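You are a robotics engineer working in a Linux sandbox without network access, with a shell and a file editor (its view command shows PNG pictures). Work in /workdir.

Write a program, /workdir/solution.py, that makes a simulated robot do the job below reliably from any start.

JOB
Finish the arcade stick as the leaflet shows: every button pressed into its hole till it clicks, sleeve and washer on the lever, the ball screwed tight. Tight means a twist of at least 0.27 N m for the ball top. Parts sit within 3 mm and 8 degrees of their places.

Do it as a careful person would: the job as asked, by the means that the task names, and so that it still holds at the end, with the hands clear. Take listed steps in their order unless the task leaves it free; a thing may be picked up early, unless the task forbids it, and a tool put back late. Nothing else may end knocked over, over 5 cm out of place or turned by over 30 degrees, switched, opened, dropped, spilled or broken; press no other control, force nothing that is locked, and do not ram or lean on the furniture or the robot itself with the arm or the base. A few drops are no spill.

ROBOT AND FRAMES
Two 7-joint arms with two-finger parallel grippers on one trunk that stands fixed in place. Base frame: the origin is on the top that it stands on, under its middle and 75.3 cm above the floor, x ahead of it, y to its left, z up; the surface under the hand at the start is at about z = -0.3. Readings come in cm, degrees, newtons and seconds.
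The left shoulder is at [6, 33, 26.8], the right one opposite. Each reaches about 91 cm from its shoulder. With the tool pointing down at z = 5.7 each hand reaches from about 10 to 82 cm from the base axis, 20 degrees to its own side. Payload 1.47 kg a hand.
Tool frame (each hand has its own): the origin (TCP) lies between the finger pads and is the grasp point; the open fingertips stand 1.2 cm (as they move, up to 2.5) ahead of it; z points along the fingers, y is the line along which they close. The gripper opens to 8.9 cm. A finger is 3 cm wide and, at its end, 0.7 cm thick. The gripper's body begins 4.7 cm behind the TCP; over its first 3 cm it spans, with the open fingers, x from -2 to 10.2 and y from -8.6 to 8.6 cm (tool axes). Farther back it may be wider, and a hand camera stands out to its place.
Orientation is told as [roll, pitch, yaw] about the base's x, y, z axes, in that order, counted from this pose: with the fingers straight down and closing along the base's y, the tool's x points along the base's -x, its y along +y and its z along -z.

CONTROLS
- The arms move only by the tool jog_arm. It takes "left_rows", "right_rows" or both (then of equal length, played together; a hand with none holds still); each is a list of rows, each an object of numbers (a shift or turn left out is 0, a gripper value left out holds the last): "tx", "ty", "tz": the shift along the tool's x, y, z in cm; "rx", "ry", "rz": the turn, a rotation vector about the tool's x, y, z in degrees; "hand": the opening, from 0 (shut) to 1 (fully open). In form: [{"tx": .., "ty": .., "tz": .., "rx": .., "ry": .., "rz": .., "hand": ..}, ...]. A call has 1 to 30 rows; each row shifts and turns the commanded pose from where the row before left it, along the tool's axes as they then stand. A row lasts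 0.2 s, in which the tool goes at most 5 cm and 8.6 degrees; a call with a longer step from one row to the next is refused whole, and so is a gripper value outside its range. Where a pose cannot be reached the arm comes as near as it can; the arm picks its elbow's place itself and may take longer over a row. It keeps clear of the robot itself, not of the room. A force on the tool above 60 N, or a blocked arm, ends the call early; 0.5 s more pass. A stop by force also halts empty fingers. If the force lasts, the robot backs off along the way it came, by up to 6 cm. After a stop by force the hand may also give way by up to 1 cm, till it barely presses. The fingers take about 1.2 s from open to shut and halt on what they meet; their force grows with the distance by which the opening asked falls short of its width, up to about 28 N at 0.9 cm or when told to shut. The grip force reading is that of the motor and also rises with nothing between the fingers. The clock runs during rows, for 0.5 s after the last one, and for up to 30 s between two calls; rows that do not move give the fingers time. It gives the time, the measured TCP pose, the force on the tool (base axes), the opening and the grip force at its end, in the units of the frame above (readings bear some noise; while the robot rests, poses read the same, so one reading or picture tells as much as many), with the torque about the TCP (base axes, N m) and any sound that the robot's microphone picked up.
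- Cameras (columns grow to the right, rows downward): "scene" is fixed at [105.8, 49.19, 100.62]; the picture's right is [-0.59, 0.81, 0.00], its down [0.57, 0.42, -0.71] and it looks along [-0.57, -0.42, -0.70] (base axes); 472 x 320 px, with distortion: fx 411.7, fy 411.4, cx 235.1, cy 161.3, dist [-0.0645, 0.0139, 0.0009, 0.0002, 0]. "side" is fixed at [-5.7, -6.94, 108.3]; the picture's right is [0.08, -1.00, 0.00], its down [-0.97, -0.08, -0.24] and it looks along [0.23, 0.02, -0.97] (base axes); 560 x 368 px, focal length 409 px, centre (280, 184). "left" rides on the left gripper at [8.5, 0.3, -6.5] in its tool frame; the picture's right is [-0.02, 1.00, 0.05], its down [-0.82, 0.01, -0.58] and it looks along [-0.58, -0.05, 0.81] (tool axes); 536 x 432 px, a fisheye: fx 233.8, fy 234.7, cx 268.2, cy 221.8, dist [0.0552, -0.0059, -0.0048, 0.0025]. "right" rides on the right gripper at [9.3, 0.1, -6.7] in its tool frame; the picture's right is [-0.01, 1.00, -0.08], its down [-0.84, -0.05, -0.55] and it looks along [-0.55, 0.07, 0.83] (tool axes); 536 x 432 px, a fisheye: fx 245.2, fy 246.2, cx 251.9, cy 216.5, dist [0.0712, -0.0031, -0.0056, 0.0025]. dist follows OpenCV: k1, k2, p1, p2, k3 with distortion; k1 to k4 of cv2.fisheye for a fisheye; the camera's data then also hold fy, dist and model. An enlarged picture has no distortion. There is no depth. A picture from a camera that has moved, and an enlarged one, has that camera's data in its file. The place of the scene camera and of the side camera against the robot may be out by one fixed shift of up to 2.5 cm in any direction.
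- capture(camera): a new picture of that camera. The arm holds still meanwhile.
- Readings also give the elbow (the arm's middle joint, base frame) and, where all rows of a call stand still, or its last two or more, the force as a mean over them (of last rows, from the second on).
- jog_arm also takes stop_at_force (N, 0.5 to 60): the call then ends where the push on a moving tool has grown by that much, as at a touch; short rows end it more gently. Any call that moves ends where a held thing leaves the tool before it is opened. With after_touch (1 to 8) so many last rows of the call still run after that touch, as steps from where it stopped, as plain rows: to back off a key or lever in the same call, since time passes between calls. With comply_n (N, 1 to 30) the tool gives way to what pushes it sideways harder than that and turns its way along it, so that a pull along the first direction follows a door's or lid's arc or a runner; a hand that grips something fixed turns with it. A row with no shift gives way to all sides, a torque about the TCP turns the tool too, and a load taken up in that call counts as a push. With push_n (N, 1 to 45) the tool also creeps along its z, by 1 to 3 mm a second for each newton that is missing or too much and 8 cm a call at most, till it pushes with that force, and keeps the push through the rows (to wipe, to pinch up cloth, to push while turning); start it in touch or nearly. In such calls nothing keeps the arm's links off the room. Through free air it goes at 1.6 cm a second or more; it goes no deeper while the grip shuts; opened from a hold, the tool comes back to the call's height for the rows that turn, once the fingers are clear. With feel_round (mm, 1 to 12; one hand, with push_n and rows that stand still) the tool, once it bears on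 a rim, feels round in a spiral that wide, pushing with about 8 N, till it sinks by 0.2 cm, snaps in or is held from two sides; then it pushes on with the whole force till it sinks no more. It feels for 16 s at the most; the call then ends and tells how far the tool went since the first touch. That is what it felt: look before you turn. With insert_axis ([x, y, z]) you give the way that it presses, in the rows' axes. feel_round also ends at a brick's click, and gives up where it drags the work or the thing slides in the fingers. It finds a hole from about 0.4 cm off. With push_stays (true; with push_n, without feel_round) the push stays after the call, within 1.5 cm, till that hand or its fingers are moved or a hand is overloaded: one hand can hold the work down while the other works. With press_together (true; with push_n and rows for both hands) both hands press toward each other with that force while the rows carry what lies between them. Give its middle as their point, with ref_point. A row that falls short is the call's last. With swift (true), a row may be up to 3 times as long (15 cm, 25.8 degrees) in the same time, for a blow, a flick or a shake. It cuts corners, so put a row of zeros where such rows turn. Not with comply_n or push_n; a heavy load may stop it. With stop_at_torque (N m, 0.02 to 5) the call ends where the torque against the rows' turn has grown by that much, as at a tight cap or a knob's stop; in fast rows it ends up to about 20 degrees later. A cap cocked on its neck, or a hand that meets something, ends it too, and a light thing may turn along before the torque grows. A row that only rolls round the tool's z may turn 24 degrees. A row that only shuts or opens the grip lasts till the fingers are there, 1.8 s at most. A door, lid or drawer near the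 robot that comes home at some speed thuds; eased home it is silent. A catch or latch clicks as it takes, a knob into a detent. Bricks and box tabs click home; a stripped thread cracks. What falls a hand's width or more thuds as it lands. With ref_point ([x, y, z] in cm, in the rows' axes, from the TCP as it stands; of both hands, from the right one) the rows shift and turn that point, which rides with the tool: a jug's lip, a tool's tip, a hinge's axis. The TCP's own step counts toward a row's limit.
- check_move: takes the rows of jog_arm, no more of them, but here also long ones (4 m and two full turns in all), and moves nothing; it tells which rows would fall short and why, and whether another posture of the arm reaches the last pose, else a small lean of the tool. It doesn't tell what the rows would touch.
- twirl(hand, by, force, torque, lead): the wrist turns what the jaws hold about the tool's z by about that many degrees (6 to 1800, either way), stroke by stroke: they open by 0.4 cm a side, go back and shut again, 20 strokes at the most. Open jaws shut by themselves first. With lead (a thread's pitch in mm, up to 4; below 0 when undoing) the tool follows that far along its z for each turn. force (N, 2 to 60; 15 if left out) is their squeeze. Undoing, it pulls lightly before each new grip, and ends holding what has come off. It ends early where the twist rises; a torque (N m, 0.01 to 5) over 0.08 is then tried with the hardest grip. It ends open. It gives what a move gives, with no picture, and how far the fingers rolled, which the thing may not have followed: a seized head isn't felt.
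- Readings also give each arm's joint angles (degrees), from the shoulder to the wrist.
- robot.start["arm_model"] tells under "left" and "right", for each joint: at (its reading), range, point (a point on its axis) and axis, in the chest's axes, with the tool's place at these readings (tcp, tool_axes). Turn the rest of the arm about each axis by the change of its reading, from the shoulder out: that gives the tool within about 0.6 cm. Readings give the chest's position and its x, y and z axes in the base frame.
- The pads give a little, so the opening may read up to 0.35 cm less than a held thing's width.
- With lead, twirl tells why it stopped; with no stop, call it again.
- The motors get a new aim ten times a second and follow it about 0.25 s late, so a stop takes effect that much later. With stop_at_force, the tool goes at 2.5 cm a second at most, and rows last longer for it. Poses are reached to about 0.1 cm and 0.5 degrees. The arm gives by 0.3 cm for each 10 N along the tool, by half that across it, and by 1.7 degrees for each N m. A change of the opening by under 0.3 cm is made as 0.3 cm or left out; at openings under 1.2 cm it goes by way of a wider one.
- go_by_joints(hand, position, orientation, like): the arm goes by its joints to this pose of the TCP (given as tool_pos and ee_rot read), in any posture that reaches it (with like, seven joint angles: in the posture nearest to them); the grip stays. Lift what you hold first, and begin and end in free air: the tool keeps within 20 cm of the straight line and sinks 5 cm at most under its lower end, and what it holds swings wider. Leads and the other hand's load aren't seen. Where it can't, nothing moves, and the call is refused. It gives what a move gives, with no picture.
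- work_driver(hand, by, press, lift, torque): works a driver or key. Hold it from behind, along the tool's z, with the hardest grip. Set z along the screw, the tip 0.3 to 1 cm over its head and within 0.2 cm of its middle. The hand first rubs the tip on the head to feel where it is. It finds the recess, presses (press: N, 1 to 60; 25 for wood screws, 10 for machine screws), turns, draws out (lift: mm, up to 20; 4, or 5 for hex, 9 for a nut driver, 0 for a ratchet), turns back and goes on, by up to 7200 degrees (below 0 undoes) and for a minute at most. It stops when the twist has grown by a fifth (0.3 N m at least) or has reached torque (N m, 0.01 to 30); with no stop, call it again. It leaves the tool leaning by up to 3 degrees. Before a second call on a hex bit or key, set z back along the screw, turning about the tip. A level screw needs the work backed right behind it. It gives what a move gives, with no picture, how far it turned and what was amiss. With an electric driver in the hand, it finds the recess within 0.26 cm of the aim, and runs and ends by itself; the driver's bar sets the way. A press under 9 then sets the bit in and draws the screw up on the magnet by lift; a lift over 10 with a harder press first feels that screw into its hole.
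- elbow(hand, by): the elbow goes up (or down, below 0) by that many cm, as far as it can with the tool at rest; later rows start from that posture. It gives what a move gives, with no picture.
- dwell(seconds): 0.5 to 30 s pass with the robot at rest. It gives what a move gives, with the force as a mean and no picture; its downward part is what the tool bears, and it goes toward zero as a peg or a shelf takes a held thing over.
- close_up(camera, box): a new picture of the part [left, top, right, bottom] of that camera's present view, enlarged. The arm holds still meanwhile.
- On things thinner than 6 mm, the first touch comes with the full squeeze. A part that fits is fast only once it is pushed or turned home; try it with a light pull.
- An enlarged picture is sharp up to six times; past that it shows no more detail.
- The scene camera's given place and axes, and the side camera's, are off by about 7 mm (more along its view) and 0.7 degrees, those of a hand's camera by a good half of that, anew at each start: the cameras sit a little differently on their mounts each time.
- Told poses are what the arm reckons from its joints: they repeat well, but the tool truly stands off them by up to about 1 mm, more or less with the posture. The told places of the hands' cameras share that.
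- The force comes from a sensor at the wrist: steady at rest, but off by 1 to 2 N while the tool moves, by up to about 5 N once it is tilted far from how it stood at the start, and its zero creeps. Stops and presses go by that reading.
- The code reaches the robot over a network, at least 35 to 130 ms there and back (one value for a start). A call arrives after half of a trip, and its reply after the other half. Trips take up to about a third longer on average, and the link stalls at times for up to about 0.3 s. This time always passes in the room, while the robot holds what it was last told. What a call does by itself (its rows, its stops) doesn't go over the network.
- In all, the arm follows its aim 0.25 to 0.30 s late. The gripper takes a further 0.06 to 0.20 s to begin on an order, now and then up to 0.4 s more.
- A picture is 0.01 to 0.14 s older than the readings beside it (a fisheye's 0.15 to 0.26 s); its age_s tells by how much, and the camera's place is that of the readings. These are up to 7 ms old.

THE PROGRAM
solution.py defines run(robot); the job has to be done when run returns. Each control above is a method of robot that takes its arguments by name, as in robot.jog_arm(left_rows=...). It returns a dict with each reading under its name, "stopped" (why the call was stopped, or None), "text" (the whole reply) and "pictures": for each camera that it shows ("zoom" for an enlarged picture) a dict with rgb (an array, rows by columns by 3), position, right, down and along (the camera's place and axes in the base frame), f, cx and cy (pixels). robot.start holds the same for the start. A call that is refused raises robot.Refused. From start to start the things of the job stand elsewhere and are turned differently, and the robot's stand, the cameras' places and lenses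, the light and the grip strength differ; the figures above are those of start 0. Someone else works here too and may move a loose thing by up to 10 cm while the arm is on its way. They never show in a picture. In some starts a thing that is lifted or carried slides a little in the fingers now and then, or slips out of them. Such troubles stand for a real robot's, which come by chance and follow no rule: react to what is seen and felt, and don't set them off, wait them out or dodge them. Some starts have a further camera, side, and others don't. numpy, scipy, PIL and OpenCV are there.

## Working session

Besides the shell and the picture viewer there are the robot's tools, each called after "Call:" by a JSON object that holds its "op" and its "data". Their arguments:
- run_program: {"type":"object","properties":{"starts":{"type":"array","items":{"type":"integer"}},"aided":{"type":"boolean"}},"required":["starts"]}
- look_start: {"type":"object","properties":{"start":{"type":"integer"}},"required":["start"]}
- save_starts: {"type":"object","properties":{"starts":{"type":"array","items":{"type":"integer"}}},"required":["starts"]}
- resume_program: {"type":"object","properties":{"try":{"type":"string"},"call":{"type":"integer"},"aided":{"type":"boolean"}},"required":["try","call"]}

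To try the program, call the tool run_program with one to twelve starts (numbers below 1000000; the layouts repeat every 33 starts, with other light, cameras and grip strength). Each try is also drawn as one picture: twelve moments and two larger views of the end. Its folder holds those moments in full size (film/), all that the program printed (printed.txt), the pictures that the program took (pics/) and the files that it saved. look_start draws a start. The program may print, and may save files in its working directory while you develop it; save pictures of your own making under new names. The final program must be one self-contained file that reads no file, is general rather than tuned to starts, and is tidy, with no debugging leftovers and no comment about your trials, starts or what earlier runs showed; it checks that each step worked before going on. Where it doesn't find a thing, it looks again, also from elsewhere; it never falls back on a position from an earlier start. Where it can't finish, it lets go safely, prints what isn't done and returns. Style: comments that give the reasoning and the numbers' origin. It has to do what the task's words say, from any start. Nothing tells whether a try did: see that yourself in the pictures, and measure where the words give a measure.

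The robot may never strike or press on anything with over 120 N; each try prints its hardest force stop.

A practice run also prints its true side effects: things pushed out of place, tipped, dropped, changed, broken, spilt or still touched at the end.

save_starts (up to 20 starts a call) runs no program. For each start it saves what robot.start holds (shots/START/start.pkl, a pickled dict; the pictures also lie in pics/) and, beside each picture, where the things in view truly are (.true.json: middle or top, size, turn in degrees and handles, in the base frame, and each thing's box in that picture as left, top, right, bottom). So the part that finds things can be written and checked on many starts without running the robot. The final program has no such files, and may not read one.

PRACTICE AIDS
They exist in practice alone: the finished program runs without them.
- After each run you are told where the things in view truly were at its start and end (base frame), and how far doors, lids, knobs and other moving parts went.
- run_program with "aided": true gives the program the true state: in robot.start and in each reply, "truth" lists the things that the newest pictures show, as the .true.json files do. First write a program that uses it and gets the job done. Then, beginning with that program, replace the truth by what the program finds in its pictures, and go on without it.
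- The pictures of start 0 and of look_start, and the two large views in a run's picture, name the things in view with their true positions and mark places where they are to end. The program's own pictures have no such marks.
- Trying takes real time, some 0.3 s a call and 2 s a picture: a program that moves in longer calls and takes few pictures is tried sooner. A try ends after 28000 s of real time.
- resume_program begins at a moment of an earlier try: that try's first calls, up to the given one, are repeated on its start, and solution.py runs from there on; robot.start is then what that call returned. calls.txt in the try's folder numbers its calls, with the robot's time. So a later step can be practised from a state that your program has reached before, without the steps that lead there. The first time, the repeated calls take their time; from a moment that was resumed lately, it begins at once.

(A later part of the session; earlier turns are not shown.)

```bash
cd /workdir/dev; cat src/j_plan.py
```

```text
# ------------------------------------------------------------------------------------ grips
# A hold is a part's pose in the tool's frame.  The fingers close square to the part's axis, or
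# along it.  Holds differ in the lean about the closing line and in where on the pads the part lies.

STROKE = 170  # the ball is screwed on in strokes of this many degrees
HOVER = 5.0  # the hand comes down and leaves by this much, which clears the lever's top
# How far behind the fingertips a part's waist may lie, best first.  A deep hold is the safer, but
# the fingertips have to stay over the table, and over the buttons next to a hole.
DEPTHS = {'button': (0.8, 0.45), 'sleeve': (0.4, 0.0), 'washer': (0.55, 0.3), 'ball': (0.9, 0.55)}

Aim = collections.namedtuple('Aim', 'cost arm hold target position axes way joints opening')
Aim.__doc__ = """A pose of the tool that has a hold at a target.  joints are those HOVER back along way."""


def nearest(aims):
    """The cheapest aim, counting the way there, or None."""
    def cost(aim):
        way = 0 if is_over(aim) else 0.5 + np.abs(aim.joints - aim.arm.joints).max() / 90
        return aim.cost + way + norm(aim.position - aim.arm.position) / 20

    return min(aims, key=cost, default=None)


def is_over(aim, shift=2.5, twist=25):
    """Whether the hand hovers so near to an aim that it can glide straight down to it."""
    return (norm(aim.position + HOVER * aim.way - aim.arm.position) < shift
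            and norm(turn_vector(aim.arm.axes.T @ aim.axes)) < twist
            and abs(aim.joints[0] - aim.arm.joints[0]) < 15)


def lean_cost(degrees):
    return degrees / 12 + (degrees / 27) ** 2


@functools.cache
def holds(shape):
    """All holds of a shape, each with a cost for lying off the best place on the pads."""
    found = []
    for lean in np.arange(-180, 180, 7.5):
        axis = turn([0, lean, 0]) @ -UP
        for (rank, depth), aside in itertools.product(enumerate(DEPTHS[shape.kind]), (0, 0.7, -0.7, 1.1, -1.1)):
            waist = np.array([aside, 0, fingertip(2 * shape.radius) - depth])
            if depth > 0 or abs(axis[2]) > 0.6:  # level with the tips, half of it must reach inside
                found.append((rank + 4 * aside ** 2, Part(shape, waist - shape.waist * axis, axis)))
    if shape.kind in ('button', 'sleeve'):  # by its ends, if it has rolled up to a wall
        for end, aside, depth in itertools.product((90, -90), (0, 1.1, -1.1), (0.6, 0.2, -0.1)):
            middle = np.array([aside, 0, fingertip(shape.height) - depth])
            found.append((12 + abs(aside) - 10 * depth, Part(shape, middle, heading(end))))
    return found


class Planner:
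    """Chooses the arm, the hold and the tool's poses that take a part where it has to go."""

    def __init__(self, bench):
        self.bench, self.room = bench, bench.room
        self.shunned = []  # aims that led to trouble; a new try had better differ from them

    def aims(self, arm, hold, target, moving=None):
        """The free poses of the tool, round the target's axis, that have the hold there."""
        spins = heading(np.arange(0, 360, 10.0)) @ axes_from(target.axis, UP + 1e-6 * heading(0)).T
        axes = axes_from(target.axis, spins) @ axes_along(hold.axis).T
        axes = axes[(angle(axes[..., 2], -UP) < 95) & (np.abs(axes[:, 2, 1]) < 0.71)]
        if not len(axes):
            return []
        swivel, axes = np.repeat(arm.swivels, len(axes)), np.vstack([axes] * len(arm.swivels))
        position, way = target.middle - axes @ hold.middle, unit(across(UP, axes[..., 1]))
        joints, slack = arm.inverse(position + np.array([0, 1.5, HOVER])[:, None, None] * way, axes, swivel)
        slack = np.where(np.ptp(joints, axis=0).max(axis=1) < 40, slack.min(axis=0), -1)
        cost, found = lean_cost(angle(axes[..., 2], -UP)) + np.maximum(25 - slack, 0) / 8 + swivel / 28, []
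        for bad in self.shunned:
            if bad.arm is arm:
                cost += np.maximum(3 - np.abs(joints[2] - bad.joints).max(axis=1) / 30, 0)
        # The fingers stand 0.6 cm off each side, or half of that where there is no more room.
        left = np.flatnonzero(slack > 6)
        for extra, opening in enumerate(hold.width + np.array([1.2, 0.6]) if hold.shape else [0]):
            if not len(left):
                break
            of_hand, of_arm = self.room.gaps(arm, joints[:, left].reshape(-1, 7), arm.hand_balls(opening),
                                             (moving, *self.room.arms))
            fingers, body = (gaps.reshape(3, len(left), -1).min(axis=(0, 2))
                             for gaps in (of_hand[:, :FINGERS], np.c_[of_hand[:, FINGERS:], of_arm]))
            tight = extra + 5 * np.maximum(0.5 - fingers, 0) + 2 * np.maximum(2 - body, 0)
            free = (fingers > 0.12) & (body > 0.4)
            found += [Aim(cost[i] + more, arm, hold, target, position[i], axes[i], way[i], joints[2, i], opening)
                      for i, more in zip(left[free], tight[free])]
            left = left[(fingers < 0.35) & (fingers > -0.2) & (body > 0.1)]
        return found

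    def places(self, arm, hold, goal, moving=None):
        """The aims that have a hold at a goal, which is a seat or a pose that the part lies in."""
        def heading_cost(aim):
            if goal.shape.kind == 'ball':  # its strokes belong in the middle of the wrist's range
                return abs(aim.joints[6] - arm.side * STROKE / 2) / 25
            # With the camera over the case, it sees most of the panel.
            return angle(aim.axes[:, 0], self.bench.case.middle - goal.pose(0).foot) / 70

        if isinstance(goal, Part):
            ends = [goal, Part(goal.shape, goal.middle, -goal.axis)][:1 + goal.shape.two_way]
            return [aim for end in ends for aim in self.aims(arm, hold, end, moving)]
        for rank, height in enumerate(goal.releases if goal.takes(hold) else ()):
            aims = self.aims(arm, hold, goal.pose(height), moving)
            if aims:
                return [aim._replace(cost=aim.cost + 1.5 * rank + heading_cost(aim)) for aim in aims]
        return []

    def presses(self, arm, point, leans):
        """The aims that have the shut fingertips 0.5 cm over a point.

        They lean about the tool's x, which keeps the tips' edge level.
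        """
        tips = [Part(None, fingertip(0) * UP, turn([lean, 0, 0]) @ -UP) for lean in leans]
        return [aim for tip in tips for aim in self.aims(arm, tip, Part(None, point + 0.5 * UP))]

    def rests(self, shape, tilt, moving=None):
        """Poses in which a part can be put down, at the freest spots of the mat."""
        mat, case = self.bench.mat, self.bench.case
        spots = grid(np.append(mat.middle[:2], case.foot), mat.axes, mat.half - 4, 1).reshape(-1, 3)
        free = self.room.distance(spots + 2 * UP, (moving, mat), floor=False)
        reach = np.array([norm(across(spots - arm.shoulder, UP)) for arm in self.room.arms])
        # Each arm works best from 30 to 60 cm out; spots are sought for each, and for both.
        strain = np.maximum(np.abs(reach - 45) - 15, 0) / 3
        merits = np.minimum(free, 8) + np.minimum(mat.inset(spots), 8) / 2 - [strain.max(axis=0), *strain]
        merits[:, free < shape.radius + 1.5] = -np.inf
        found = []
        for merit in [*merits] * 2:
            if np.isfinite(merit.max()):
                spot = spots[merit.argmax()]
                merits[:, norm(spots - spot) < 7] = -np.inf
                found += [Part(shape, spot + shape.depth(axis) * UP, axis)
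                          for axis in directions([tilt], 45)]
        return found

    def transfer(self, start, goal, places):
        """The pick of the cheapest way to take a part from a pose to a goal in one hold, or None."""
        def leans(hold):
            return np.abs(180 - hold.tilt - np.array([start.tilt, getattr(goal, 'tilt', 0)]))

        best, least = None, np.inf
        bounds = [(cost + lean_cost(leans(hold)).sum(), cost, hold)
                  for cost, hold in holds(start.shape) if leans(hold).max() < 95]
        for bound, cost, hold in sorted(bounds, key=lambda item: item[0]):
            if bound > least - 1.5:  # what little is left to gain isn't worth the search
                break
            for arm in self.room.arms:
                picks = places(arm, hold, start)
                ends = picks and places(arm, hold, goal)
                for pick, end in itertools.product(picks, ends):
                    total = (cost + pick.cost + np.abs(pick.joints - arm.joints).max() / 180
                             + end.cost + np.abs(end.joints - pick.joints).max() / 120)
                    if total < least:
                        best, least = pick, total
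        return best

    def plan(self, part, seat):
        """The first pick on a part's way to its seat, and where that takes it; or None.

        A part that lies badly, or out of reach of the arms that reach the seat, is put down on the
        way: upright if that can be done, else first on its side.  One that is upside down may
        before that have to go where the hand can lean far; the ball is turned part way meanwhile.
        """
        @functools.cache
        def first_move(start, stops):
            pick = self.transfer(start, seat, places)
            if pick:
                return pick, seat
            for more in range(stops):
                for rest in rests(tilts[more]):
                    pick = self.transfer(start, rest, places)
                    if pick and first_move(rest, more):
                        return pick, rest
            return None

        places = functools.cache(lambda arm, hold, goal: self.places(arm, hold, goal, part))
        rests = functools.cache(lambda tilt: self.rests(part.shape, tilt, part))
        kind = part.shape.kind
        tilts = [0, LYING[kind]] + [105 if kind == 'ball' else 180] * bool(part.tilt > 100)
        # Flat on the mat, the washer would be too thin to be pinched up again.
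        return first_move(part, 0 if kind == 'washer' else len(tilts))
```

```bash
cd /workdir/dev; sed -n 1,270p src/k_job.py
```

```text
# ------------------------------------------------------------------------------------ the job

NEAR_FIT = (0.4, 0.25, 0.15, 0.1)  # the reaches of a fit to a picture from close by
BARE_SPOT = np.array([-4.6, 3.0, 0])  # on the panel, between the lever and the holes
PRESSES = (16, 26, 35, 43, 49, 53)  # push fits take up to 42 N; the robot stops itself at 60
TIGHT = 0.36  # N m: a third over the 0.27 that is asked for, as the sensor is a little off


class Job:
    """The steps of the work.  Each checks its outcome and raises Trouble if that is wrong."""

    def __init__(self, robot):
        self.bench = Bench(robot)
        self.arms, self.room, self.case = self.bench.arms, self.bench.room, self.bench.case
        self.planner = Planner(self.bench)
        self.steps = []   # the leaflet's steps, each a list of seats
        self.done = []    # the seats whose parts are in and fast
        self.lost = None  # a part that has gone astray, as it was last seen
        self.holds_taken = collections.Counter()  # for each seat
        self.last_aim = None
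        self.leaflet_moved = False

    def prepare(self):
        self.bench.get_ready()
        for twist in (0, 45, 90):  # a further tour is turned, to see the bench from elsewhere
            try:
                self.bench.survey(twist)
                self.touch_panel()
                break
            except Trouble as trouble:  #dev
                _log('TROUBLE', trouble)  #dev
                if twist == 90:  #dev
                    raise  #dev
            except Trouble:
                if twist == 90:
                    raise
        shapes, colours = self.bench.shapes, self.bench.colours
        for n, row in enumerate(('small', 'upper', 'lower')):
            shape = shapes['large button' if n else 'small button']
            self.steps.append([Seat(f'{row} button {i % 4 + 1}', self.case, shape, HOLES[i], colours[i])
                               for i in range(4 * n, 4 * n + 4)])
        for name in ('sleeve', 'washer', 'ball'):
            self.steps.append([Seat(name, self.case, shapes[name], LEVER)])
        _dump(self)  #dev

    def touch_panel(self):
        """Each hand views the panel from close by and touches it: pictures leave heights in doubt."""
        views, heights = [], []
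        for arm in reversed(self.arms):
            aims = self.planner.presses(arm, self.case.at(BARE_SPOT), [0])
            if not aims:
                continue
            first = nearest(aims)
            second = max(aims, key=lambda aim: angle(aim.axes[:, 0], first.axes[:, 0]) - 30 * aim.cost)
            for aim in (first, second):
                self.hover(aim)
                views.append(self.view_case(arm))
                if copy.copy(self.case).refit(views[-1:]) < GOOD_FIT:
                    raise Trouble('the case is no longer where it was seen')
            if arm.feel(second.position - 1.3 * UP - arm.position, 4):
                heights.append(arm.position[2] - fingertip(0))
            self.rise(arm)
        _log('touched', np.array(heights) - self.case.middle[2])  #dev
        if heights and abs(np.mean(heights) - self.case.middle[2]) < 0.7:
            self.bench.recalibrate(views, np.mean(heights))

    def hover(self, aim):
        self.last_aim = aim
        self.room.make_way(aim.arm)
        if not aim.arm.hold:
            aim.arm.set_opening(aim.opening)
        if not is_over(aim, 0.3, 2):
            self.room.travel(aim.arm, aim.joints)

    @staticmethod
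    def rise(arm, way=UP):
        arm.glide(arm.position + HOVER * way, pace=0.3, within=1)

    def reach_down(self, aim):
        """Brings the open fingers down round a part."""
        arm = aim.arm
        arm.set_opening(aim.opening)
        arm.glide(aim.position + (HOVER - 1.5) * aim.way, aim.axes)
        if arm.feel(aim.position - arm.position, 5) and norm(aim.position - arm.position) > 0.3:
            tips = [(0, side * (aim.opening / 2 + 0.3), fingertip(aim.opening)) for side in (1, -1)]
            self.room.add_clutter(arm.position + tips @ arm.axes.T)  # so the next try differs
            self.rise(arm, aim.way)
            raise Trouble('the fingers met something on the way down to it')
        if aim.hold.by_ends:  # it lies in a tight spot, so the fingers take what depth there is
            arm.feel(-0.6 * aim.way, 3, row=0.09)

    # -------------------------------------------------------------------------------- looking

    def view_case(self, arm):
        """A picture of the panel between the fingers and the camera."""
        place = 0.6 * arm.position + 0.4 * Camera(arm).eye
        return self.bench.look(arm, np.append(place[:2], self.case.middle[2]), 9)

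    def follow_case(self, arm):
        """Measures the case from close by; False if it isn't about where it was."""
        before = self.case.middle, self.case.axes
        score = self.case.refit([self.view_case(arm)])
        _log('case', score, self.case.middle - before[0])  #dev
        if score < GOOD_FIT:
            self.case.middle, self.case.axes = before
        return score >= GOOD_FIT

    def check_case(self, arm):
        """Measures the case.  If it has been moved away, finds it anew and gives False."""
        if self.follow_case(arm):
            return True
        self.bench.find_case([self.case.middle[:2]])
        return False

    def check_part(self, arm, part):
        """Measures a loose part from close by."""
        def fit(guess):
            """One picture tells its place and its heading, but hardly its height or its tilt."""
            axes = axes_from(UP, np.cross(UP, guess.axis) + 1e-6)
            return guess.fit([view], NEAR_FIT, (0.5, 0.5, 0.02, 10, 0.4), axes)

        view, shape, seen = self.bench.look(arm, part.middle, 3.2), part.shape, copy.copy(part)
        if fit(seen) < 0.75 or part.tilt > 0:  # it may have rolled a little, or toppled
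            axes = [part.axis] if shape.kind == 'ball' else np.vstack([
                turn(np.arange(-30, 31, 10)[:, None] * UP) @ part.axis,
                directions([0, LYING[shape.kind], 180], 10)])
            base = part.middle - shape.depth(part.axis) * UP
            poses = [Part(shape, base + shape.depth(axis) * UP, axis) for axis in axes]
            guesses = Spot([view], part.middle).guesses(poses, grid(0, np.eye(3), (1.4, 1.4), 0.2), 3)
            guess = max(guesses, key=fit)
            if guess.score > seen.score + 0.03:
                seen = guess
        _log('hover', seen.score, seen.middle - part.middle, 'hue', round(float(angle(seen.seen_colour([view]), part.colour))), _true(seen))  #dev
        # Shadow changes a hue by a few degrees; orange and yellow, the nearest, are 20 apart.
        if seen.score < GOOD_FIT or angle(seen.seen_colour([view]), part.colour) > 17:
            self.room.things.remove(part)
            self.lost = part
            raise Trouble('it is no longer where it was seen')
        part.middle, part.axis = seen.middle, seen.axis
        if shape.kind == 'ball':
            part.find_thread([view])
        self.bench.settle(part)

    def check_grip(self, arm):
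        # The fingers were told to shut 1 cm farther than the part lets them, which takes 20 N.
        if arm.opening < arm.hold.width - 0.65 or arm.squeeze < 5:
            self.lost, arm.hold = arm.load, None
            raise Trouble('it is not in the fingers')

    def check_hold(self, arm):
        """Measures how the part lies in the fingers: as it was taken, unless it has clearly slid."""
        self.check_grip(arm)
        taken, part, kind = arm.load, arm.load, arm.hold.shape.kind
        view = self.bench.look(arm, part.middle, 3.2)
        to_beat = part.fit([view], NEAR_FIT, (0.2, 0.05, 0.015, 0.2, 0.2), arm.axes) + 0.08
        _log('hold', part.score, part.into(arm.position, arm.axes).middle - arm.hold.middle, _true(part, arm.axes))  #dev
        # A slide is a few mm and degrees.  Farther off, a mirrored pose or the lever behind it may
        # look alike, so that is searched only if the part is plainly not as it was taken.
        misfit = part.score < 0.5 and kind != 'sleeve'  # which shows poorly in any case
        reach, lean = (1.2, 80) if misfit else (0.45, 16)
        leans = [0] if kind == 'ball' else range(-lean, lean + 1, 8)
        poses = [taken.turned_to(axis) for axis in turn(np.outer(leans, arm.axes[:, 1])) @ taken.axis]
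        for guess in Spot([view], taken.middle).guesses(poses, grid(0, arm.axes[:, ::2], (reach, reach), 0.15), 3):
            guess.fit([view], NEAR_FIT, (0.5, 0.05, 0.5, 2, 15), arm.axes)
            shift, tilt = guess.middle - taken.middle, angle(guess.axis, taken.axis)
            # One picture leaves the distance in doubt, so only a shift across the sight counts.
            slid = norm(across(shift, unit(taken.middle - view.eye))) > 0.25 or tilt > 4 or misfit
            if slid and guess.score > to_beat and norm(shift) < 1.7 * reach and tilt < lean + 6:
                part, to_beat = guess, guess.score
                _log('SLID', part.score, shift @ arm.axes, tilt, _true(part, arm.axes))  #dev
        if part.score > 0.4:  # else it hardly shows between the fingers
            arm.hold = part.into(arm.position, arm.axes)

    def check_thread(self, arm):
        """Holds the ball out to the other hand's camera, and spins it till its thread shows."""
        other = self.arms[arm is self.arms[0]]
        eye = self.case.middle + (0, 8 * arm.side, 28)
        if not (self.bench.stand(arm, eye, eye + (0, 30 * other.side, -10)) and self.bench.point_camera(
                other, arm.position + 24 * arm.axes[:, 2] + 11 * UP, arm.load.middle)):
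            return
        for last in sorted((-135, -45, 45, 135), reverse=bool(arm.joints[6] > 0)):
            joints = np.append(arm.joints[:6], last)
            if self.room.gap(arm, joints[None])[0] > 1:
                self.room.travel(arm, joints)
                ball = arm.load
                view = self.bench.look(other, ball.middle, 3.2)
                if ball.fit([view], NEAR_FIT) > GOOD_FIT and ball.find_thread([view]):
                    _log('SHOWN', ball.score, angle(ball.axis, arm.load.axis), _true(ball))  #dev
                    if angle(ball.axis, arm.load.axis) > 7:  # more than the picture is off
                        arm.hold = arm.hold.turned_to(ball.axis @ arm.axes)
                    return
                _log('SHOWN not', ball.score, _true(ball))  #dev

    def check_seated(self, arms, seat, proud):
        """Measures the part in its seat, where it may stand up to so much over its final height."""
        def fit(part):
            doubts = 0.1, 0.1, 0.3, 5, 5
            return part.fit(views, NEAR_FIT, doubts, floor=self.case.middle[2] - 0.1)

        views = []
        for arm in arms:
            self.follow_case(arm)  # feeling for a hole may drag it along
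            views.append(self.bench.look(arm, seat.pose(seat.home).middle, 3.2))
        home = seat.pose(seat.home)
        part = max((seat.pose(seat.home + rise) for rise in np.arange(0, proud, 0.3)), key=fit)
        off = part.middle - home.middle
        _log('seated', part.score, off, part.tilt, _true(home))  #dev
        # The bare lever is so like its sleeve that it scores up to 0.55, the sleeve 0.75 and more.
        least = 0.65 if seat.shape.kind == 'sleeve' else 0.45
        if (part.score < least or norm(off[:2]) > 0.35 or off[2] > proud or part.tilt > 8
                or self.bench.is_hole(part, views)):
            self.lost = home
            raise Trouble('it is not in its place')

    # -------------------------------------------------------------------------------- carrying

    def choose(self, seat):
        """A part that suits the seat, its first pick, and where that takes it."""
        def suits(part):
            if part.shape is not seat.shape or seat.colour is None:
                return part.shape is seat.shape
            # Print and plastic differ in hue, so a part has the nearest of the leaflet's colours.
            colours = np.array([other.colour for step in self.steps for other in step if other.shape is seat.shape])
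            return angle(colours[angle(part.colour, colours).argmin()], seat.colour) < 8

        for twist in (0, self.room.random.uniform(20, 70)):
            if twist:
                self.bench.take_stock(twist)
            # One that lies needs more room at the seat, so it goes before the seats fill up.
            for part in sorted(filter(suits, self.bench.parts), key=lambda part: -part.tilt):
                plan = self.planner.plan(part, seat)
                if plan:
                    return part, *plan
                _log('NO PLAN', seat.name, part.middle, part.tilt); _dump(self)  #dev
                if not self.leaflet_moved and self.make_room(part):
                    self.room.things.remove(part)
                    self.lost = part  # it may have leant on the leaflet
                    raise Trouble('it lay too close to the leaflet')
        raise Trouble('no hand can take it' if any(map(suits, self.bench.parts)) else 'it is not in sight')

    def make_room(self, part):
        """Slides the leaflet back a little, if the part lies right at its foot; True if so."""
        leaflet = self.bench.leaflet
        if leaflet.solids()[0].distance(part.middle) > part.shape.radius + 2:
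            return False
        self.room.clear([Drum(part.middle, UP, 5, 6)])  # stray matches gather in that narrow gap
        out = unit(across(leaflet.axes[:, 2], UP))
        # A push near its middle and low down neither turns nor tips it.  The pads' sides do the
        # pushing, with the camera turned away, and they start 1 cm off the page.
        near = (3 * leaflet.middle + across(part.middle - leaflet.middle, leaflet.axes[:, 2])) / 3
        points = [near + leaflet.axes[:, 1] * (self.room.table + height - near[2]) / leaflet.axes[2, 1]
                  for height in (3, 6.5)]
        aim = nearest([aim for point in points for arm in self.arms
                       for aim in self.planner.presses(arm, point + 2.3 * out, [0])
                       if angle(aim.axes[:, 0], out) < 25])
        if not aim:
            return False
        arm, self.leaflet_moved = aim.arm, True
        self.hover(aim)
        arm.glide(aim.position, aim.axes, pace=0.3)
        arm.feel(-3.4 * out, 20)  # it goes by about half of the 5 cm that it may be out of place
        _log('NUDGE', arm.name, aim.position, arm.position, arm.force)  #dev
        leaflet.middle = leaflet.middle - out * max((aim.position - arm.position) @ out - 1, 0)
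        arm.glide(aim.position, pace=0.3)
        self.rise(arm)
        self.room.free_shoulders(leaflet, 1.5)  # it may have turned a little
        return True

    def pick_up(self, part, aim):
        """Takes the part; False if, seen from close by, it needs another plan."""
```

```bash
cd /workdir/dev; sed -n 271,530p src/k_job.py
```

```text
        arm, shape = aim.arm, part.shape
        _log('PICK', shape.name, arm.name, part.middle, part.tilt, 'lam', 180 - aim.hold.tilt, 'cost', aim.cost)  #dev
        for _ in range(3):
            self.hover(aim)
            self.check_part(arm, part)
            aim = nearest(self.planner.places(arm, aim.hold, part, part))
            if not aim or is_over(aim):
                break
        if not (aim and is_over(aim)):
            _log('REPLAN'); _dump(self)  #dev
            return False
        self.reach_down(aim)
        self.room.things.remove(part)
        arm.hold = hold = part.into(arm.position, arm.axes)
        # Shutting centres the part between the pads and squares it to them.
        hold.middle[1] = 0
        if aim.hold.by_ends:
            hold.axis = aim.hold.axis
        elif shape.kind != 'ball':
            hold.axis = unit(hold.axis * (1, 0, 1)) * np.sign(hold.axis @ aim.hold.axis)
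        arm.set_opening(hold.width - 1)
        _log('gripped', arm.opening - hold.width, arm.force)  #dev
        self.rise(arm, aim.way)
        self.check_grip(arm)
        if shape.kind == 'washer':  # its peg stays behind
            self.room.add_clutter(part.foot[None])
        return True

    def bring(self, arm, goal):
        """Carries the part over a goal and measures it there; the aim, or None if there is none."""
        measured = False
        for _ in range(5):
            aim = nearest(self.planner.places(arm, arm.hold, goal))
            if not aim or (measured and is_over(aim)):
                return aim
            self.hover(aim)
            self.check_hold(arm)
            measured = isinstance(goal, Part) or self.check_case(arm)
        raise Trouble('the hand does not get it over its goal')

    def put_down(self, arm):
        """Sets the held part down on the mat: upright, else on its side, else as it can."""
        shape = arm.hold.shape
        rests = [arm.rest] * isinstance(arm.rest, Part) + self.planner.rests(shape, 0)
        rests = sorted(rests + self.planner.rests(shape, LYING[shape.kind]), key=lambda rest: rest.tilt > 0)
        rests += self.planner.rests(shape, 180 - arm.hold.tilt)
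        aim = next(filter(None, (self.bring(arm, rest) for rest in rests)), None)
        if not aim:
            raise Trouble('there is no room to put it down')
        _log('PUT', aim.target.middle, aim.target.tilt, aim.cost)  #dev
        arm.glide(aim.position + (HOVER - 1.5) * aim.way, aim.axes)
        if not arm.feel(aim.position + 0.4 * aim.way - arm.position, 5):
            arm.feel(-0.5 * aim.way, 3, row=0.06)
        _log('down', arm.position - aim.position, arm.force)  #dev
        part, arm.hold = arm.load, None
        self.bench.settle(part)
        self.room.things.append(part)
        arm.set_opening(aim.opening)
        self.rise(arm, aim.way)
        self.check_part(arm, part)

    # -------------------------------------------------------------------------------- fitting

    def lower(self, aim, seat):
        """Lowers the part into its seat; False, and back above it, if it doesn't go in."""
        arm = aim.arm
        depth = seat.pose(seat.mouth).middle[2] - aim.target.middle[2]
        enough = min(0.4 * depth, 0.3)  # heights are known to about 0.15 cm
        arm.glide(aim.position + (depth + 1) * UP, aim.axes, pace=0.4)
        # The touch is light: from about 6 N on, a part tilts in the fingers.
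        arm.feel(aim.position - arm.position, 3, row=0.09)
        _log('lowered 0', depth, arm.position - aim.position, arm.force)  #dev
        for _ in range(3):  # the sleeve and the washer have two rims to pass
            if enough < arm.position[2] - aim.position[2] < depth + 0.5:
                arm.jog(REST, push_n=3, feel_round=5, insert_axis=(-UP @ arm.axes).tolist())
                _log('lowered 0.5', depth, arm.position - aim.position, arm.force)  #dev
        self.check_grip(arm)
        # Farther aside than the spiral reaches, it has slipped down beside its seat.
        if arm.position[2] - aim.position[2] <= enough and norm((arm.position - aim.position)[:2]) < 0.7:
            return True
        arm.glide(aim.position + HOVER * UP, pace=0.3, within=1)
        return False

    def let_go(self, arm, seat):
        """Leaves the part that has been lowered into its seat, and looks that it stays there."""
        if seat.shape.kind == 'ball':  # start the thread while the ball is held straight
            self.twist(arm)
        self.lost, arm.hold = seat.pose(seat.home), None  # till it has been seen in its seat
        arm.set_opening(2 * seat.shape.radius + 0.5)
        self.rise(arm)
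        self.check_seated([arm], seat, seat.play)
        self.case.filled.append(seat)
        self.lost = None

    def insert(self, seat):
        """Fetches the seat's part and puts it in, in as many holds as that takes."""
        while self.holds_taken[seat] < 15:
            self.holds_taken[seat] += 1
            part, pick, goal = self.choose(seat)
            arm = pick.arm
            arm.rest = part if seat.shape.kind == 'washer' else goal  # it goes back on its peg
            if not self.pick_up(part, pick):
                continue
            # The ball's outline doesn't tell where its thread is, once it has rolled.
            if seat.shape.kind == 'ball' and self.holds_taken[seat] > 1:
                self.check_thread(arm)
            for _ in range(3):
                aim = self.bring(arm, seat)
                if not aim:
                    break
                if self.lower(aim, seat):
                    self.let_go(arm, seat)
                    return
            self.put_down(arm)
            if aim:
                break
        raise Trouble('it does not go in')

    def press(self, seat):
        """Presses a button home with the shut fingers."""
        top = seat.pose(seat.home).middle + seat.shape.height / 2 * UP
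        aim = nearest([aim for arm in self.arms for aim in self.planner.presses(arm, top, (0, 10, -10, 20, -20))])
        if not aim:
            raise Trouble('no hand can press it')
        arm = aim.arm
        self.hover(aim)
        clicks = arm.readings['clicks']
        arm.glide(aim.position + UP, aim.axes, pace=0.4)
        arm.feel(-2.7 * UP, 8, row=0.2)
        home = aim.position[2] - 0.5
        if arm.position[2] < home - 0.45:  # the panel lies 0.7 under a button's top
            self.rise(arm)
            self.case.filled.remove(seat)
            raise Trouble('it is not in its hole')
        clicked = arm.push(PRESSES, clicks)
        # One that makes no click under the whole force, yet lies level with the rest, was home.
        level = arm.position[2] < home + 0.2
        _log('press', clicked, arm.position[2] - home, angle(arm.axes[:, 2], -UP), arm.force)  #dev
        self.rise(arm)
        if not (clicked or level):
            self.check_case(arm)
            raise Trouble('it did not click home')

    @staticmethod
    def twist(arm):
        """Turns the ball between the fingers by three strokes, or till it is tight; True if so.

        Over more strokes than that, the elbow wanders off its place.
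        """
        axes = arm.axes
        for stroke in range(3):
            if stroke:
                arm.glide(arm.position, axes)
            # The lever's M6 thread has a lead of 1 mm.
            stop = arm.call('twirl', hand=arm.name, by=STROKE, torque=TIGHT, lead=1.0)
            _log('twirl', stop, arm.readings.get('fingers rolled'), arm.readings.get('strokes'), arm.position, arm.joints.round())  #dev
            if stop:
                return 'torque' in stop
        return False

    def screw(self, seat):
        """Screws the ball down till it is tight."""
        hold = min(holds(seat.shape), key=lambda item: item[0] - item[1].tilt)[1]
        for _ in range(6):  # twice as many strokes as the thread's four to five turns need
            for _ in range(2):  # the second time from the case as it was measured
                aim = nearest([aim for arm in self.arms for aim in self.planner.places(arm, hold, seat)])
                if not aim:
                    raise Trouble('no hand can turn it')
                self.hover(aim)
                self.check_case(aim.arm)
            arm = aim.arm
            self.reach_down(aim._replace(position=aim.position - 0.15 * UP))
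            tight = self.twist(arm)
            arm.set_opening(aim.opening)
            self.rise(arm)
            self.check_seated([arm], seat, 0.3 if tight else seat.play)
            if tight:
                return
        raise Trouble('it did not get tight')

    def finish(self, seat):
        if seat not in self.case.filled:
            self.insert(seat)
        if seat.shape.kind == 'button':
            self.press(seat)
        if seat.shape.kind == 'ball':
            self.screw(seat)
        self.done.append(seat)
        _log('DONE', seat.name, self.arms[0].readings['time_s'])  #dev

    # -------------------------------------------------------------------------------- the whole

    def empty_hands(self):
        """After trouble: lifts the hands clear, and puts down what they still hold."""
        for arm in self.arms:
            if arm.hold:
                arm.call('dwell', seconds=1.0)  # time for the fingers to shut if the part is gone
                with contextlib.suppress(Trouble):
                    self.check_grip(arm)
            if self.room.gap(arm, arm.joints[None])[0] < 0:
                self.rise(arm)
            if arm.hold:
                self.put_down(arm)

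    def recover(self, seat):
        """After trouble: looks whether the seat has its part after all, else where that has got to."""
        self.empty_hands()
        lost, place = self.lost, seat.pose(seat.home).middle
        elsewhere = lost and (lost.shape is not seat.shape or norm((lost.middle - place)[:2]) > 1)
        if not elsewhere:
            if seat in self.case.filled:
                self.case.filled.remove(seat)
            with contextlib.suppress(Trouble):
                self.check_seated(self.bench.go_round(place, 20, 0), seat, seat.play)
                self.case.filled.append(seat)
                lost = None
        self.lost = None
        if lost:
            self.bench.search(lost)

    def work(self):
        """Takes the steps in their order.  A seat that gives trouble is tried up to six times."""
        for seat in itertools.chain(*self.steps):
            for tries in range(1, 7):
                try:
                    if tries > 1:
                        self.recover(seat)
                    self.finish(seat)
                    break
                except Trouble as trouble:
                    _log('TROUBLE', seat.name, trouble); _dump(self)  #dev
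                    if tries == 6:
                        raise Trouble(f'{seat.name}: {trouble}') from trouble
                    if self.last_aim and not self.lost:
                        self.planner.shunned.append(self.last_aim)
            self.planner.shunned.clear()

    def run(self):
        try:
            self.prepare()
            self.work()
            print('The arcade stick is finished.')
        except (Trouble, self.bench.robot.Refused) as trouble:
            left = [seat.name for step in self.steps for seat in step if seat not in self.done]
            print(f"Stopped at {trouble}.  Not done: {', '.join(left) or 'all of it'}.")
        for ending in (self.empty_hands, self.room.make_way):
            with contextlib.suppress(Trouble):
                ending()


def run(robot):
    Job(robot).run()
```

```bash
cd /workdir/dev; cat src/c_view.py src/d_edges.py src/e_case.py src/f_bench.py
```

```text
# ------------------------------------------------------------------------------------ pictures

FIELD = 61  # the fisheyes' image circle ends a few degrees beyond this angle from their axis


def sample(image, pixels):
    """An image's values at any array of (column, row) places."""
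    flat = pixels.reshape(-1, 2).astype(np.float32)
    padded = np.resize(flat, (len(flat) // 1024 + 1, 1024, 2))  # cv2 limits a map's sides
    values = cv2.remap(image, padded, None, cv2.INTER_LINEAR)
    values = values.reshape((-1,) + image.shape[2:])[:len(flat)]
    return values.reshape(pixels.shape[:-1] + image.shape[2:]).astype(np.float32)


class Camera:
    """A hand's camera at one place, as a fisheye or enlarged."""

    def __init__(self, arm, picture=None):
        self.arm = arm
        if picture is None:
            picture = arm.optics
            self.told = arm.position + arm.axes @ arm.eye, arm.eye_axes @ arm.axes.T
        else:
            self.told = (np.array(picture['position']),
                         np.array([picture[k] for k in ('right', 'down', 'along')]))
        self.focal = np.array([picture['f'], picture.get('fy', picture['f'])])
        # The told centre counts from a pixel's corner, cv2 from its middle.
        self.centre = np.array([picture['cx'], picture['cy']]) - 0.5
        self.bend = picture['dist'] if picture.get('model') == 'fisheye' else None
        self.size = np.array(picture['rgb'].shape[1::-1])
        self.correct(arm.lens_fix)

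    def correct(self, fix):
        self.eye = self.told[0] + fix[:3] @ self.told[1]
        self.rows = turn(fix[3:]) @ self.told[1]

    def project(self, points):
        seen = (points - self.eye) @ self.rows.T
        if self.bend is None:
            return self.centre + self.focal * seen[..., :2] / np.maximum(seen[..., 2:], 1e-3)
        off = np.arctan2(norm(seen[..., :2]), seen[..., 2])
        bent = off * np.polyval([*self.bend[::-1], 1], off * off)
        return self.centre + self.focal * unit(seen[..., :2]) * bent[..., None]

    def detail(self, point):
        """Pixels to a cm at that point."""
        depth = norm(point - self.eye) if self.bend is not None else (point - self.eye) @ self.rows[2]
        return self.focal[0] / np.maximum(depth, 1e-3)

    def open_pixels(self, balls):
        """255 where the picture shows the room, 0 outside the image circle and behind balls."""
        mask = np.zeros(self.size[::-1], np.uint8)
        rim = self.eye + turn([0, FIELD, 0]) @ UP @ self.rows
        radius = norm(self.project(rim) - self.centre)
        cv2.circle(mask, self.centre.astype(int), int(radius), 255, -1)
        sight = balls[:, :3] - self.eye
        near = (angle(sight, self.rows[2]) < 75) & (norm(sight) > 1.5 * balls[:, 3])
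        ring = heading(np.arange(0, 360, 30))
        for ball, frame in zip(balls[near], axes_along(sight[near])):
            outline = self.project(ball[:3] + (1.15 * ball[3] + 0.08) * ring @ frame.T)
            if np.abs(outline).max() < 3e4:
                cv2.fillConvexPoly(mask, outline.astype(np.int32), 0)
        mask[[0, -1]] = mask[:, [0, -1]] = 0
        return cv2.erode(mask, np.ones((5, 5), np.uint8))


class View(Camera):
    """A picture, lightly smoothed, with the robot's own parts masked out."""

    def __init__(self, arm, picture, balls):
        super().__init__(arm, picture)
        # Sixteen steps to a grey level keep what the smoothing gains in dark parts.
        self.image = cv2.GaussianBlur(picture['rgb'].astype(np.uint16) * 16, (0, 0), 0.9)
        self.mask = self.open_pixels(balls)
        steps = np.diff(self.image[::4, ::2].astype(np.float32), axis=1) / 16
        shown = self.mask[::4, 2::2] > 0
        # Most of a picture is plain, so the median step between pixels is its grain.
        self.grain = max(np.median(norm(steps)[shown]), 0.5) if shown.any() else 1.0

    def colours(self, points):
        return sample(self.image, self.project(points)) / 16

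    def shows(self, points):
        return sample(self.mask, self.project(points)) > 254
# ------------------------------------------------------------------------------------ edges
# Things are measured by laying their outline over the edges in the pictures.  An outline is points
# and the tangents there, which run anticlockwise round the inside as the camera sees it.

# From red, green and blue to brightness and two colour differences.  These count double, since a
# shadow changes them little.
OPPONENT = (unit(np.array([[1.0, 1, 1], [1, -1, 0], [1, 1, -2]])) * [[1], [2], [2]]).T


def circle(middle, radius, count):
    spokes = heading(np.arange(count) * 360 / count)
    return middle + radius * spokes, np.cross(UP, spokes)


def rectangle(middle, half, spacing):
    corners = middle + np.array([(-1, -1, 0), (1, -1, 0), (1, 1, 0), (-1, 1, 0)]) * (*half, 0)
    sides = []
    for a, b in zip(corners, np.roll(corners, -1, axis=0)):
        points = np.linspace(a, b, int(norm(b - a) / spacing) + 3)[1:-1]
        sides.append((points, np.broadcast_to(unit(b - a), points.shape)))
    return join(sides)


def join(tuples):
    return tuple(np.concatenate(arrays) for arrays in zip(*tuples))


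def grid(middle, axes, half, step):
    """Points of a plane as the rows and columns of an image."""
    x, y = (np.arange(-round(h / step), round(h / step) + 1) * step for h in half)
    return middle + x[:, None] * axes[:, 0] + y[:, None, None] * axes[:, 1]


def gradient(image):
    """The change from pixel to pixel, along the rows (real) and down the columns (imaginary)."""
    return (cv2.Scharr(image, -1, 1, 0) + 1j * cv2.Scharr(image, -1, 0, 1)) / 32


def blur(field, sigma):
    return ndimage.gaussian_filter(field, sigma, truncate=2.5)


def find_edges(view, points, tangents, reach, brighter=0):
    """Looks across an outline, up to reach to either side, for the strongest edge.

    brighter is 1 where the outside has to be the brighter, -1 the inside, and 0 for any edge.
    Returns the outward normals, how far along them the edges lie, and their weights, 0 to 1.
    """
    normals = unit(np.cross(tangents, view.eye - points))
    step = max(0.6 / view.detail(points.mean(axis=0)), reach / 14)
    count = max(round(reach / step), 2)
    offsets = np.arange(-count - 2, count + 3) * step
    lines = points[:, None] + offsets[:, None] * normals[:, None]
    along = np.array([-2, 0, 2])[:, None, None, None] * step * tangents[:, None]
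    colours = view.colours(lines + along).mean(axis=0) @ OPPONENT
    change = colours[:, 2:] - colours[:, :-2]
    brighter = np.reshape(brighter, (-1, 1))
    strength = np.where(brighter == 0, norm(change) / 1.5, brighter * change[..., 0])
    before, at, after = strength[:, :-2], strength[:, 1:-1], strength[:, 2:]
    peaks = np.where((at > before) & (at >= after), np.maximum(at, 0), 0)
    offsets = offsets[2:-2]
    best = np.arange(len(points)), np.argmax(peaks * (1 - 0.5 * (offsets / offsets[0]) ** 2), axis=1)
    curve = np.maximum(2 * at - before - after, 1e-6)[best]
    between = np.clip((after - before)[best] / (2 * curve), -0.5, 0.5)
    weights = peaks[best] ** 2 / (peaks[best] ** 2 + (2.5 * view.grain) ** 2)
    return normals, offsets[best[1]] + step * between, weights * view.shows(points)


def solve(rows, offsets, weights, spread, doubts, drift=0.0):
    """The step of the unknowns that best explains the edges' offsets, heedless of stray edges.

    rows tell how each offset depends on the unknowns.  doubts tell how far these may be off their
    first guess, from which they have moved by drift so far.
    """
    pull, step = (spread / np.array(doubts)) ** 2, np.zeros(rows.shape[1])
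    for width in (3, 2, 1.5, 1, 1):
        trust = weights / (1 + ((offsets - rows @ step) / (width * spread)) ** 2) ** 2
        step = np.linalg.solve((rows.T * trust) @ rows + np.diag(pull),
                               rows.T @ (trust * offsets) - pull * drift)
    return step


def match(views, plane, outlines, tone=lambda colours: colours.max(axis=-1)):
    """Slides flat outlines (points, tangents, brighter) over a plane as the views show it.

    Returns the share of the best one that lies on edges, its index, and its place on the plane.
    """
    step = norm(plane[0, 1] - plane[0, 0])
    field, seen = np.zeros(plane.shape[:2]), 0
    for view in (view for view in views if view.shows(plane[::8, ::8]).any()):
        slope, shown = gradient(tone(view.colours(plane))), view.shows(plane)
        field, seen = field + shown * slope / (np.abs(slope) + view.grain), seen + shown
    shape = [cv2.getOptimalDFTSize(n) for n in field.shape]
    spectrum = np.fft.fft2(blur(field / np.maximum(seen, np.max(seen) / 2 + 0.5), 0.7), shape)
    results = []
    for index, (points, tangents, brighter) in enumerate(outlines):
        stamp = np.zeros(shape, complex)
        column, row = np.round(points[:, :2] / step).astype(int).T
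        np.add.at(stamp, (row, column), brighter * (tangents[:, 1] - 1j * tangents[:, 0]))
        score = np.fft.ifft2(spectrum * np.fft.fft2(stamp).conj()).real
        score = score[:plane.shape[0], :plane.shape[1]] / np.abs(brighter).sum()
        results.append((score.max(), index, plane.reshape(-1, 3)[score.argmax()]))
    return max(results, key=lambda result: result[0])


def median_colour(views, spots):
    """The median colour at each view's spots.  Hues are compared by the angle between colours."""
    colours = np.vstack([view.colours(points)[view.shows(points)] for view, points in zip(views, spots)])
    return np.median(unit(colours), axis=0) * np.median(norm(colours)) if len(colours) else np.zeros(3)
# ------------------------------------------------------------------------------------ the case
# Sizes of the case and the parts were measured in enlarged pictures.  A kit may be some percent
# larger or smaller as a whole; that scale is taken from the case.  The case's frame lies in the
# middle of its panel, with x away from the lever and y towards the row of small holes.

CASE_HALF, CASE_HEIGHT = np.array([12.215, 8.39]), 4.37
MAT_HALF, MAT_THICKNESS = np.array([33.2, 15.55]), 0.95
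# The holes in the order of the leaflet's steps: small ones, upper row, lower row.
HOLES = np.array([(x, y, 0) for ys in ((5.73,) * 4, (-0.753, 0.582, 0.582, 0.015),
                                       (-4.47, -3.134, -3.134, -3.709))
                  for x, y in zip((-1.34, 2.10, 5.635, 9.163), ys)])
HOLE_RADII = np.repeat([1.108, 1.402], [4, 8])
LEVER, LEVER_HEIGHT = np.array([-7.837, -1.327, 0]), 3.3
STRIPES, STRIPE_HALF = np.array([(x, 5.36, 0) for x in (-10.44, -9.57, -8.72)]), (0.31, 1.92)


def panel_outline(covered):
    """The panel's points, tangents and brighter side: holes, the logo's stripes, then the rim."""
    pieces = [(circle(hole, radius, 20), -1 if has_button else 1)
              for hole, radius, has_button in zip(HOLES, HOLE_RADII, covered)]
    pieces += [(rectangle(stripe, STRIPE_HALF, 0.7), -1) for stripe in STRIPES]
    pieces += [(rectangle(0, CASE_HALF, 1.0), 1)]
    return join((*piece, np.full(len(piece[0]), brighter)) for piece, brighter in pieces)


class Case:
    def __init__(self):
        # The robot stands on the same table, so this height is right to a cm or so.
        self.middle = (MAT_THICKNESS + CASE_HEIGHT - 0.5) * UP
        self.axes, self.scale = np.eye(3), 1.0
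        self.filled = []  # the seats that have their parts

    def at(self, points):
        return self.middle + self.scale * points @ self.axes.T

    @property
    def foot(self):
        return self.middle[2] - CASE_HEIGHT * self.scale

    @property
    def fitted(self):
        return [seat.pose(seat.home) for seat in self.filled]

    @property
    def covered(self):
        """For each hole, whether it has its button."""
        return [any(np.all(seat.place == hole) for seat in self.filled) for hole in HOLES]

    def inset(self, points):
        """How far the points lie inside the panel's edge."""
        return np.min(CASE_HALF * self.scale - np.abs((points - self.middle) @ self.axes[:, :2]), axis=-1)

    def solids(self):
        half = np.append(CASE_HALF, CASE_HEIGHT / 2) * self.scale
        return [Box(self.middle - half[2] * UP, self.axes, half),
                Drum(self.at(LEVER + LEVER_HEIGHT / 2 * UP), UP, 0.3, LEVER_HEIGHT * self.scale),
                *(solid for part in self.fitted for solid in part.solids())]

    def search(self, views, near, half):
        """Looks for the panel, turned any way, round a place; True if it was found."""
        points, tangents, brighter = panel_outline(self.covered)
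        turns = turn(np.arange(0, 360, 3.0)[:, None] * UP)
        plane = grid(np.append(near[:2], self.middle[2]), np.eye(3), half, 0.3)
        score, best, place = match(
            views, plane, [(self.scale * points @ t.T, tangents @ t.T, brighter) for t in turns])
        _log('case search', score, place, best * 3)  #dev
        if score > 0.28:  # the panel scores about 0.5, other things under 0.2
            self.middle, self.axes = place, turns[best]
        return score > 0.28

    def outline_from(self, eye):
        points, tangents, brighter = panel_outline(self.covered)
        rim = np.any(np.abs(points[:, :2]) > CASE_HALF - 0.01, axis=1)
        covered = np.any(norm(points[:, None] - HOLES[self.covered]) < 2.2, axis=1)
        points, tangents = self.at(points), tangents @ self.axes.T
        # The near rim has the case's equally dark wall behind it.
        clear = ~covered & ~(rim & (dot(np.cross(tangents, UP), eye - points) > -1))
        pieces = [(points[clear], tangents[clear], brighter[clear])]
        for part in self.fitted:
            spokes, tangents, brighter = part.shape.outline_from(eye - part.middle, UP)
            above = np.flatnonzero((part.middle + spokes)[:, 2] > self.middle[2] - 0.005)[::3]
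            pieces.append((part.middle + spokes[above], tangents[above], brighter[above]))
        return join(pieces)

    def refit(self, views):
        """Follows the case where it has slid a little."""
        return self.fit(views, (0.7, 0.4, 0.25, 0.15, 0.1), (0.5, 0.5, 0.02, 2, 1e-6))

    def fit(self, views, reaches, doubts, cameras=()):
        """Fits shift, yaw and scale to the views, and with them the given arms' camera mounts.

        Returns the share of the outline that lies on edges.
        """
        drift = np.concatenate([np.zeros(5)] + [arm.lens_fix for arm in cameras])
        # The mounts are told to about 0.4 cm, twice that along the view, and 0.4 degrees.
        doubts = [*doubts, *(0.4, 0.4, 0.8, 0.4, 0.4, 0.4) * len(cameras)]
        for reach in reaches:
            equations = []
            for view in views:
                view.correct(view.arm.lens_fix)
                points, tangents, brighter = self.outline_from(view.eye)
                normals, offsets, weights = find_edges(view, points, tangents, reach, brighter)
                spokes = points - self.middle
                mount = np.hstack([-normals @ view.rows.T,
                                   np.radians(np.cross(points - view.eye, normals)) @ view.rows.T])
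                rows = np.column_stack([normals, np.radians(np.cross(spokes, normals)[:, 2]),
                                        dot(spokes, normals),
                                        *[mount * (arm is view.arm) for arm in cameras]])
                sharp = min(view.detail(self.middle) / 15, 1) ** 2
                equations.append((rows, offsets, weights * sharp, view.shows(points) * sharp))
            rows, offsets, weights, most = join(equations)
            step = solve(rows, offsets, weights, reach / 3, doubts, drift)
            drift += step
            self.middle, self.axes = self.middle + step[:3], turn(step[3] * UP) @ self.axes
            self.scale *= 1 + step[4]
            for arm, fix in zip(cameras, drift[5:].reshape(-1, 6)):
                arm.lens_fix = fix.copy()
        return np.sum(weights * (np.abs(offsets - rows @ step) < 0.06)) / max(most.sum(), 25)
# ------------------------------------------------------------------------------------ the bench


def stereo(first, second):
    """Points in space from two views that differ by a shift.

    Both are redrawn so that each row is a plane through the two eyes and each column an angle
    within it.  A point then lies in the same row of both, the farther apart the nearer it is.
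    """
    step, span = 1 / 220, 112  # about a fisheye's pixel, in radians; enough for things 16 cm away
    shift = second.eye - first.eye
    columns, rows = np.arange(-1.15 - span * step, 1.15, step), np.arange(-1.25, 1.25, step)
    within, about = np.meshgrid(columns, rows)
    rays = np.dstack([np.cos(within) * np.sin(about), np.cos(within) * np.cos(about), np.sin(within)])
    rays = rays @ axes_from(shift, -UP).T
    images = [view.colours(view.eye + rays) for view in (first, second)]
    matcher = cv2.StereoSGBM_create(0, span, 5, P1=200, P2=1200, disp12MaxDiff=1, uniquenessRatio=15,
                                    speckleWindowSize=30, speckleRange=2)
    apart = matcher.compute(*(image.astype(np.uint8) for image in images)) / 16 * step
    slope = gradient(images[0])
    # Only an edge that crosses the rows tells its shift.
    good = (norm(slope.real) > np.maximum(1.3 * first.grain, 0.5 * norm(slope.imag))) & (apart > 10 * step)
    ranges = norm(shift) * np.cos(within - apart)[good] / np.sin(apart[good])
    points = first.eye + ranges[:, None] * rays[good]
    return points[first.shows(points) & second.shows(points)]


def standing_points(pairs, table):
    """Points on whatever stands on the bench, on which several pairs of views agree."""
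    clouds = [stereo(*pair) for pair in pairs]
    clouds = [cloud[cloud[:, 2] > table + 2] for cloud in clouds]
    points = np.vstack([np.zeros((0, 3)), *clouds])
    votes = sum(cKDTree(cloud).query(points, distance_upper_bound=0.6)[0] < 1 for cloud in clouds)
    # Stray matches crowd just over the table, while few views reach up to the tall things.
    agreed = votes >= np.where(points[:, 2] > table + 8, 2, 3)
    return np.unique(np.round(points[agreed] * 2), axis=0) / 2


class Mat:
    """The mat under the case.  Its tan border is redder than its grey-green face."""

    def __init__(self, views, case):
        self.half = MAT_HALF * case.scale
        points, tangents = rectangle(0, self.half - 0.2, 0.3)
        turns = turn(np.arange(0, 180, 0.5)[:, None] * UP)
        plane = grid(np.append(case.middle[:2], case.foot), np.eye(3), (48, 48), 0.3)
        score, best, self.middle = match(
            views, plane, [(points @ t.T, tangents @ t.T, np.ones(len(points))) for t in turns],
            lambda colours: 400 * np.log((colours[..., 0] + 20) / (colours[..., 1] + 20)))
        self.axes = turns[best]
        _log('mat', score, self.middle, best / 2)  #dev
        if score < 0.2:  # it scores about 0.6
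            raise Trouble('the mat is not in sight')

    def solids(self):
        return [Box(self.middle - UP, self.axes, np.append(self.half, 1))]

    def inset(self, points):
        """How far the points lie inside the mat's edge."""
        return np.min(self.half - np.abs((points - self.middle) @ self.axes[:, :2]), axis=-1)


class Leaflet:
    """The leaflet on its sloping stand; x runs to the reader's right, y up the page."""
    WIDTH, LENGTH = 43, 31.2  # an A3 page and its board

    def __init__(self, cloud, table, random):
        tall = cloud[cloud[:, 2] > table + 8]  # over the case and the other low things
        if len(tall) < 300:
            raise Trouble('the leaflet is not in sight')
        a, b, c = tall[random.integers(len(tall), size=(3, 500))]
        normals = unit(np.cross(b - a, c - a))
        members = np.abs(tall @ normals.T - dot(a, normals)) < 0.5
        sloping = (np.abs(normals[:, 2]) > 0.2) & (np.abs(normals[:, 2]) < 0.9)
        page = tall[members[:, np.argmax(members.sum(axis=0) * sloping)]]
        for _ in range(3):
            middle = page.mean(axis=0)
            normal = np.linalg.svd(page - middle, full_matrices=False)[2][2]
            page = tall[np.abs((tall - middle) @ normal) < 0.7]
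            page = page[cKDTree(page).query_ball_point(page, 5, return_length=True) > 60]
        self.axes = axes_from(normal * np.sign(normal[2]), UP)
        low, high = np.percentile((page - middle) @ self.axes[:, :2], [0.2, 99.8], axis=0)
        low[1] = (table - middle[2]) / self.axes[2, 1]
        # What is missing of its width, as a blank or hidden end, may be on either side.
        low[0], high[0] = min(low[0], high[0] - self.WIDTH), max(high[0], low[0] + self.WIDTH)
        high[1] = max(high[1], low[1] + self.LENGTH)  # its top margin is blank too
        self.middle, self.half = middle + self.axes[:, :2] @ (low + high) / 2, (high - low) / 2
        _log('leaflet', len(tall), len(page), self.middle, self.half, self.axes[:, 2])  #dev

    def solids(self):
        """The board, and the narrower prop behind it."""
        return [Box(self.middle - depth * self.axes[:, 2], self.axes, np.append(self.half - less, depth))
                for less, depth in ((0, 0.7), (4, 7))]

    def distance(self, points):
        return np.min([solid.distance(points) for solid in self.solids()], axis=0)

    def read_colours(self, views):
        """Each hole's colour in the drawing "from above".

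        The drawing shows the finished panel at about 0.4 of its size.
        """
        points, tangents, brighter = panel_outline([True] * len(HOLES))
        scales = np.arange(0.3, 0.5, 0.005)
        page = grid(self.middle, self.axes, self.half, 0.1)
        views = [view for view in views if angle(view.eye - self.middle, self.axes[:, 2]) < 60]
        for view in sorted(views, key=lambda view: -view.shows(page[:100:8, ::8]).sum())[:12]:
            score, best, middle = match([view], page, [(scale * points, tangents, brighter) for scale in scales])
            _log('plan', score, scales[best], (middle - self.middle) @ self.axes)  #dev
            dots = np.array([middle + scales[best] * circle(hole, 0.45, 8)[0] @ self.axes.T for hole in HOLES])
            if score > 0.55 and view.shows(dots).all():  # it scores 0.8, the other drawings under 0.3
                return np.array([median_colour([view], [points]) for points in dots])
        raise Trouble('the leaflet could not be read')
```

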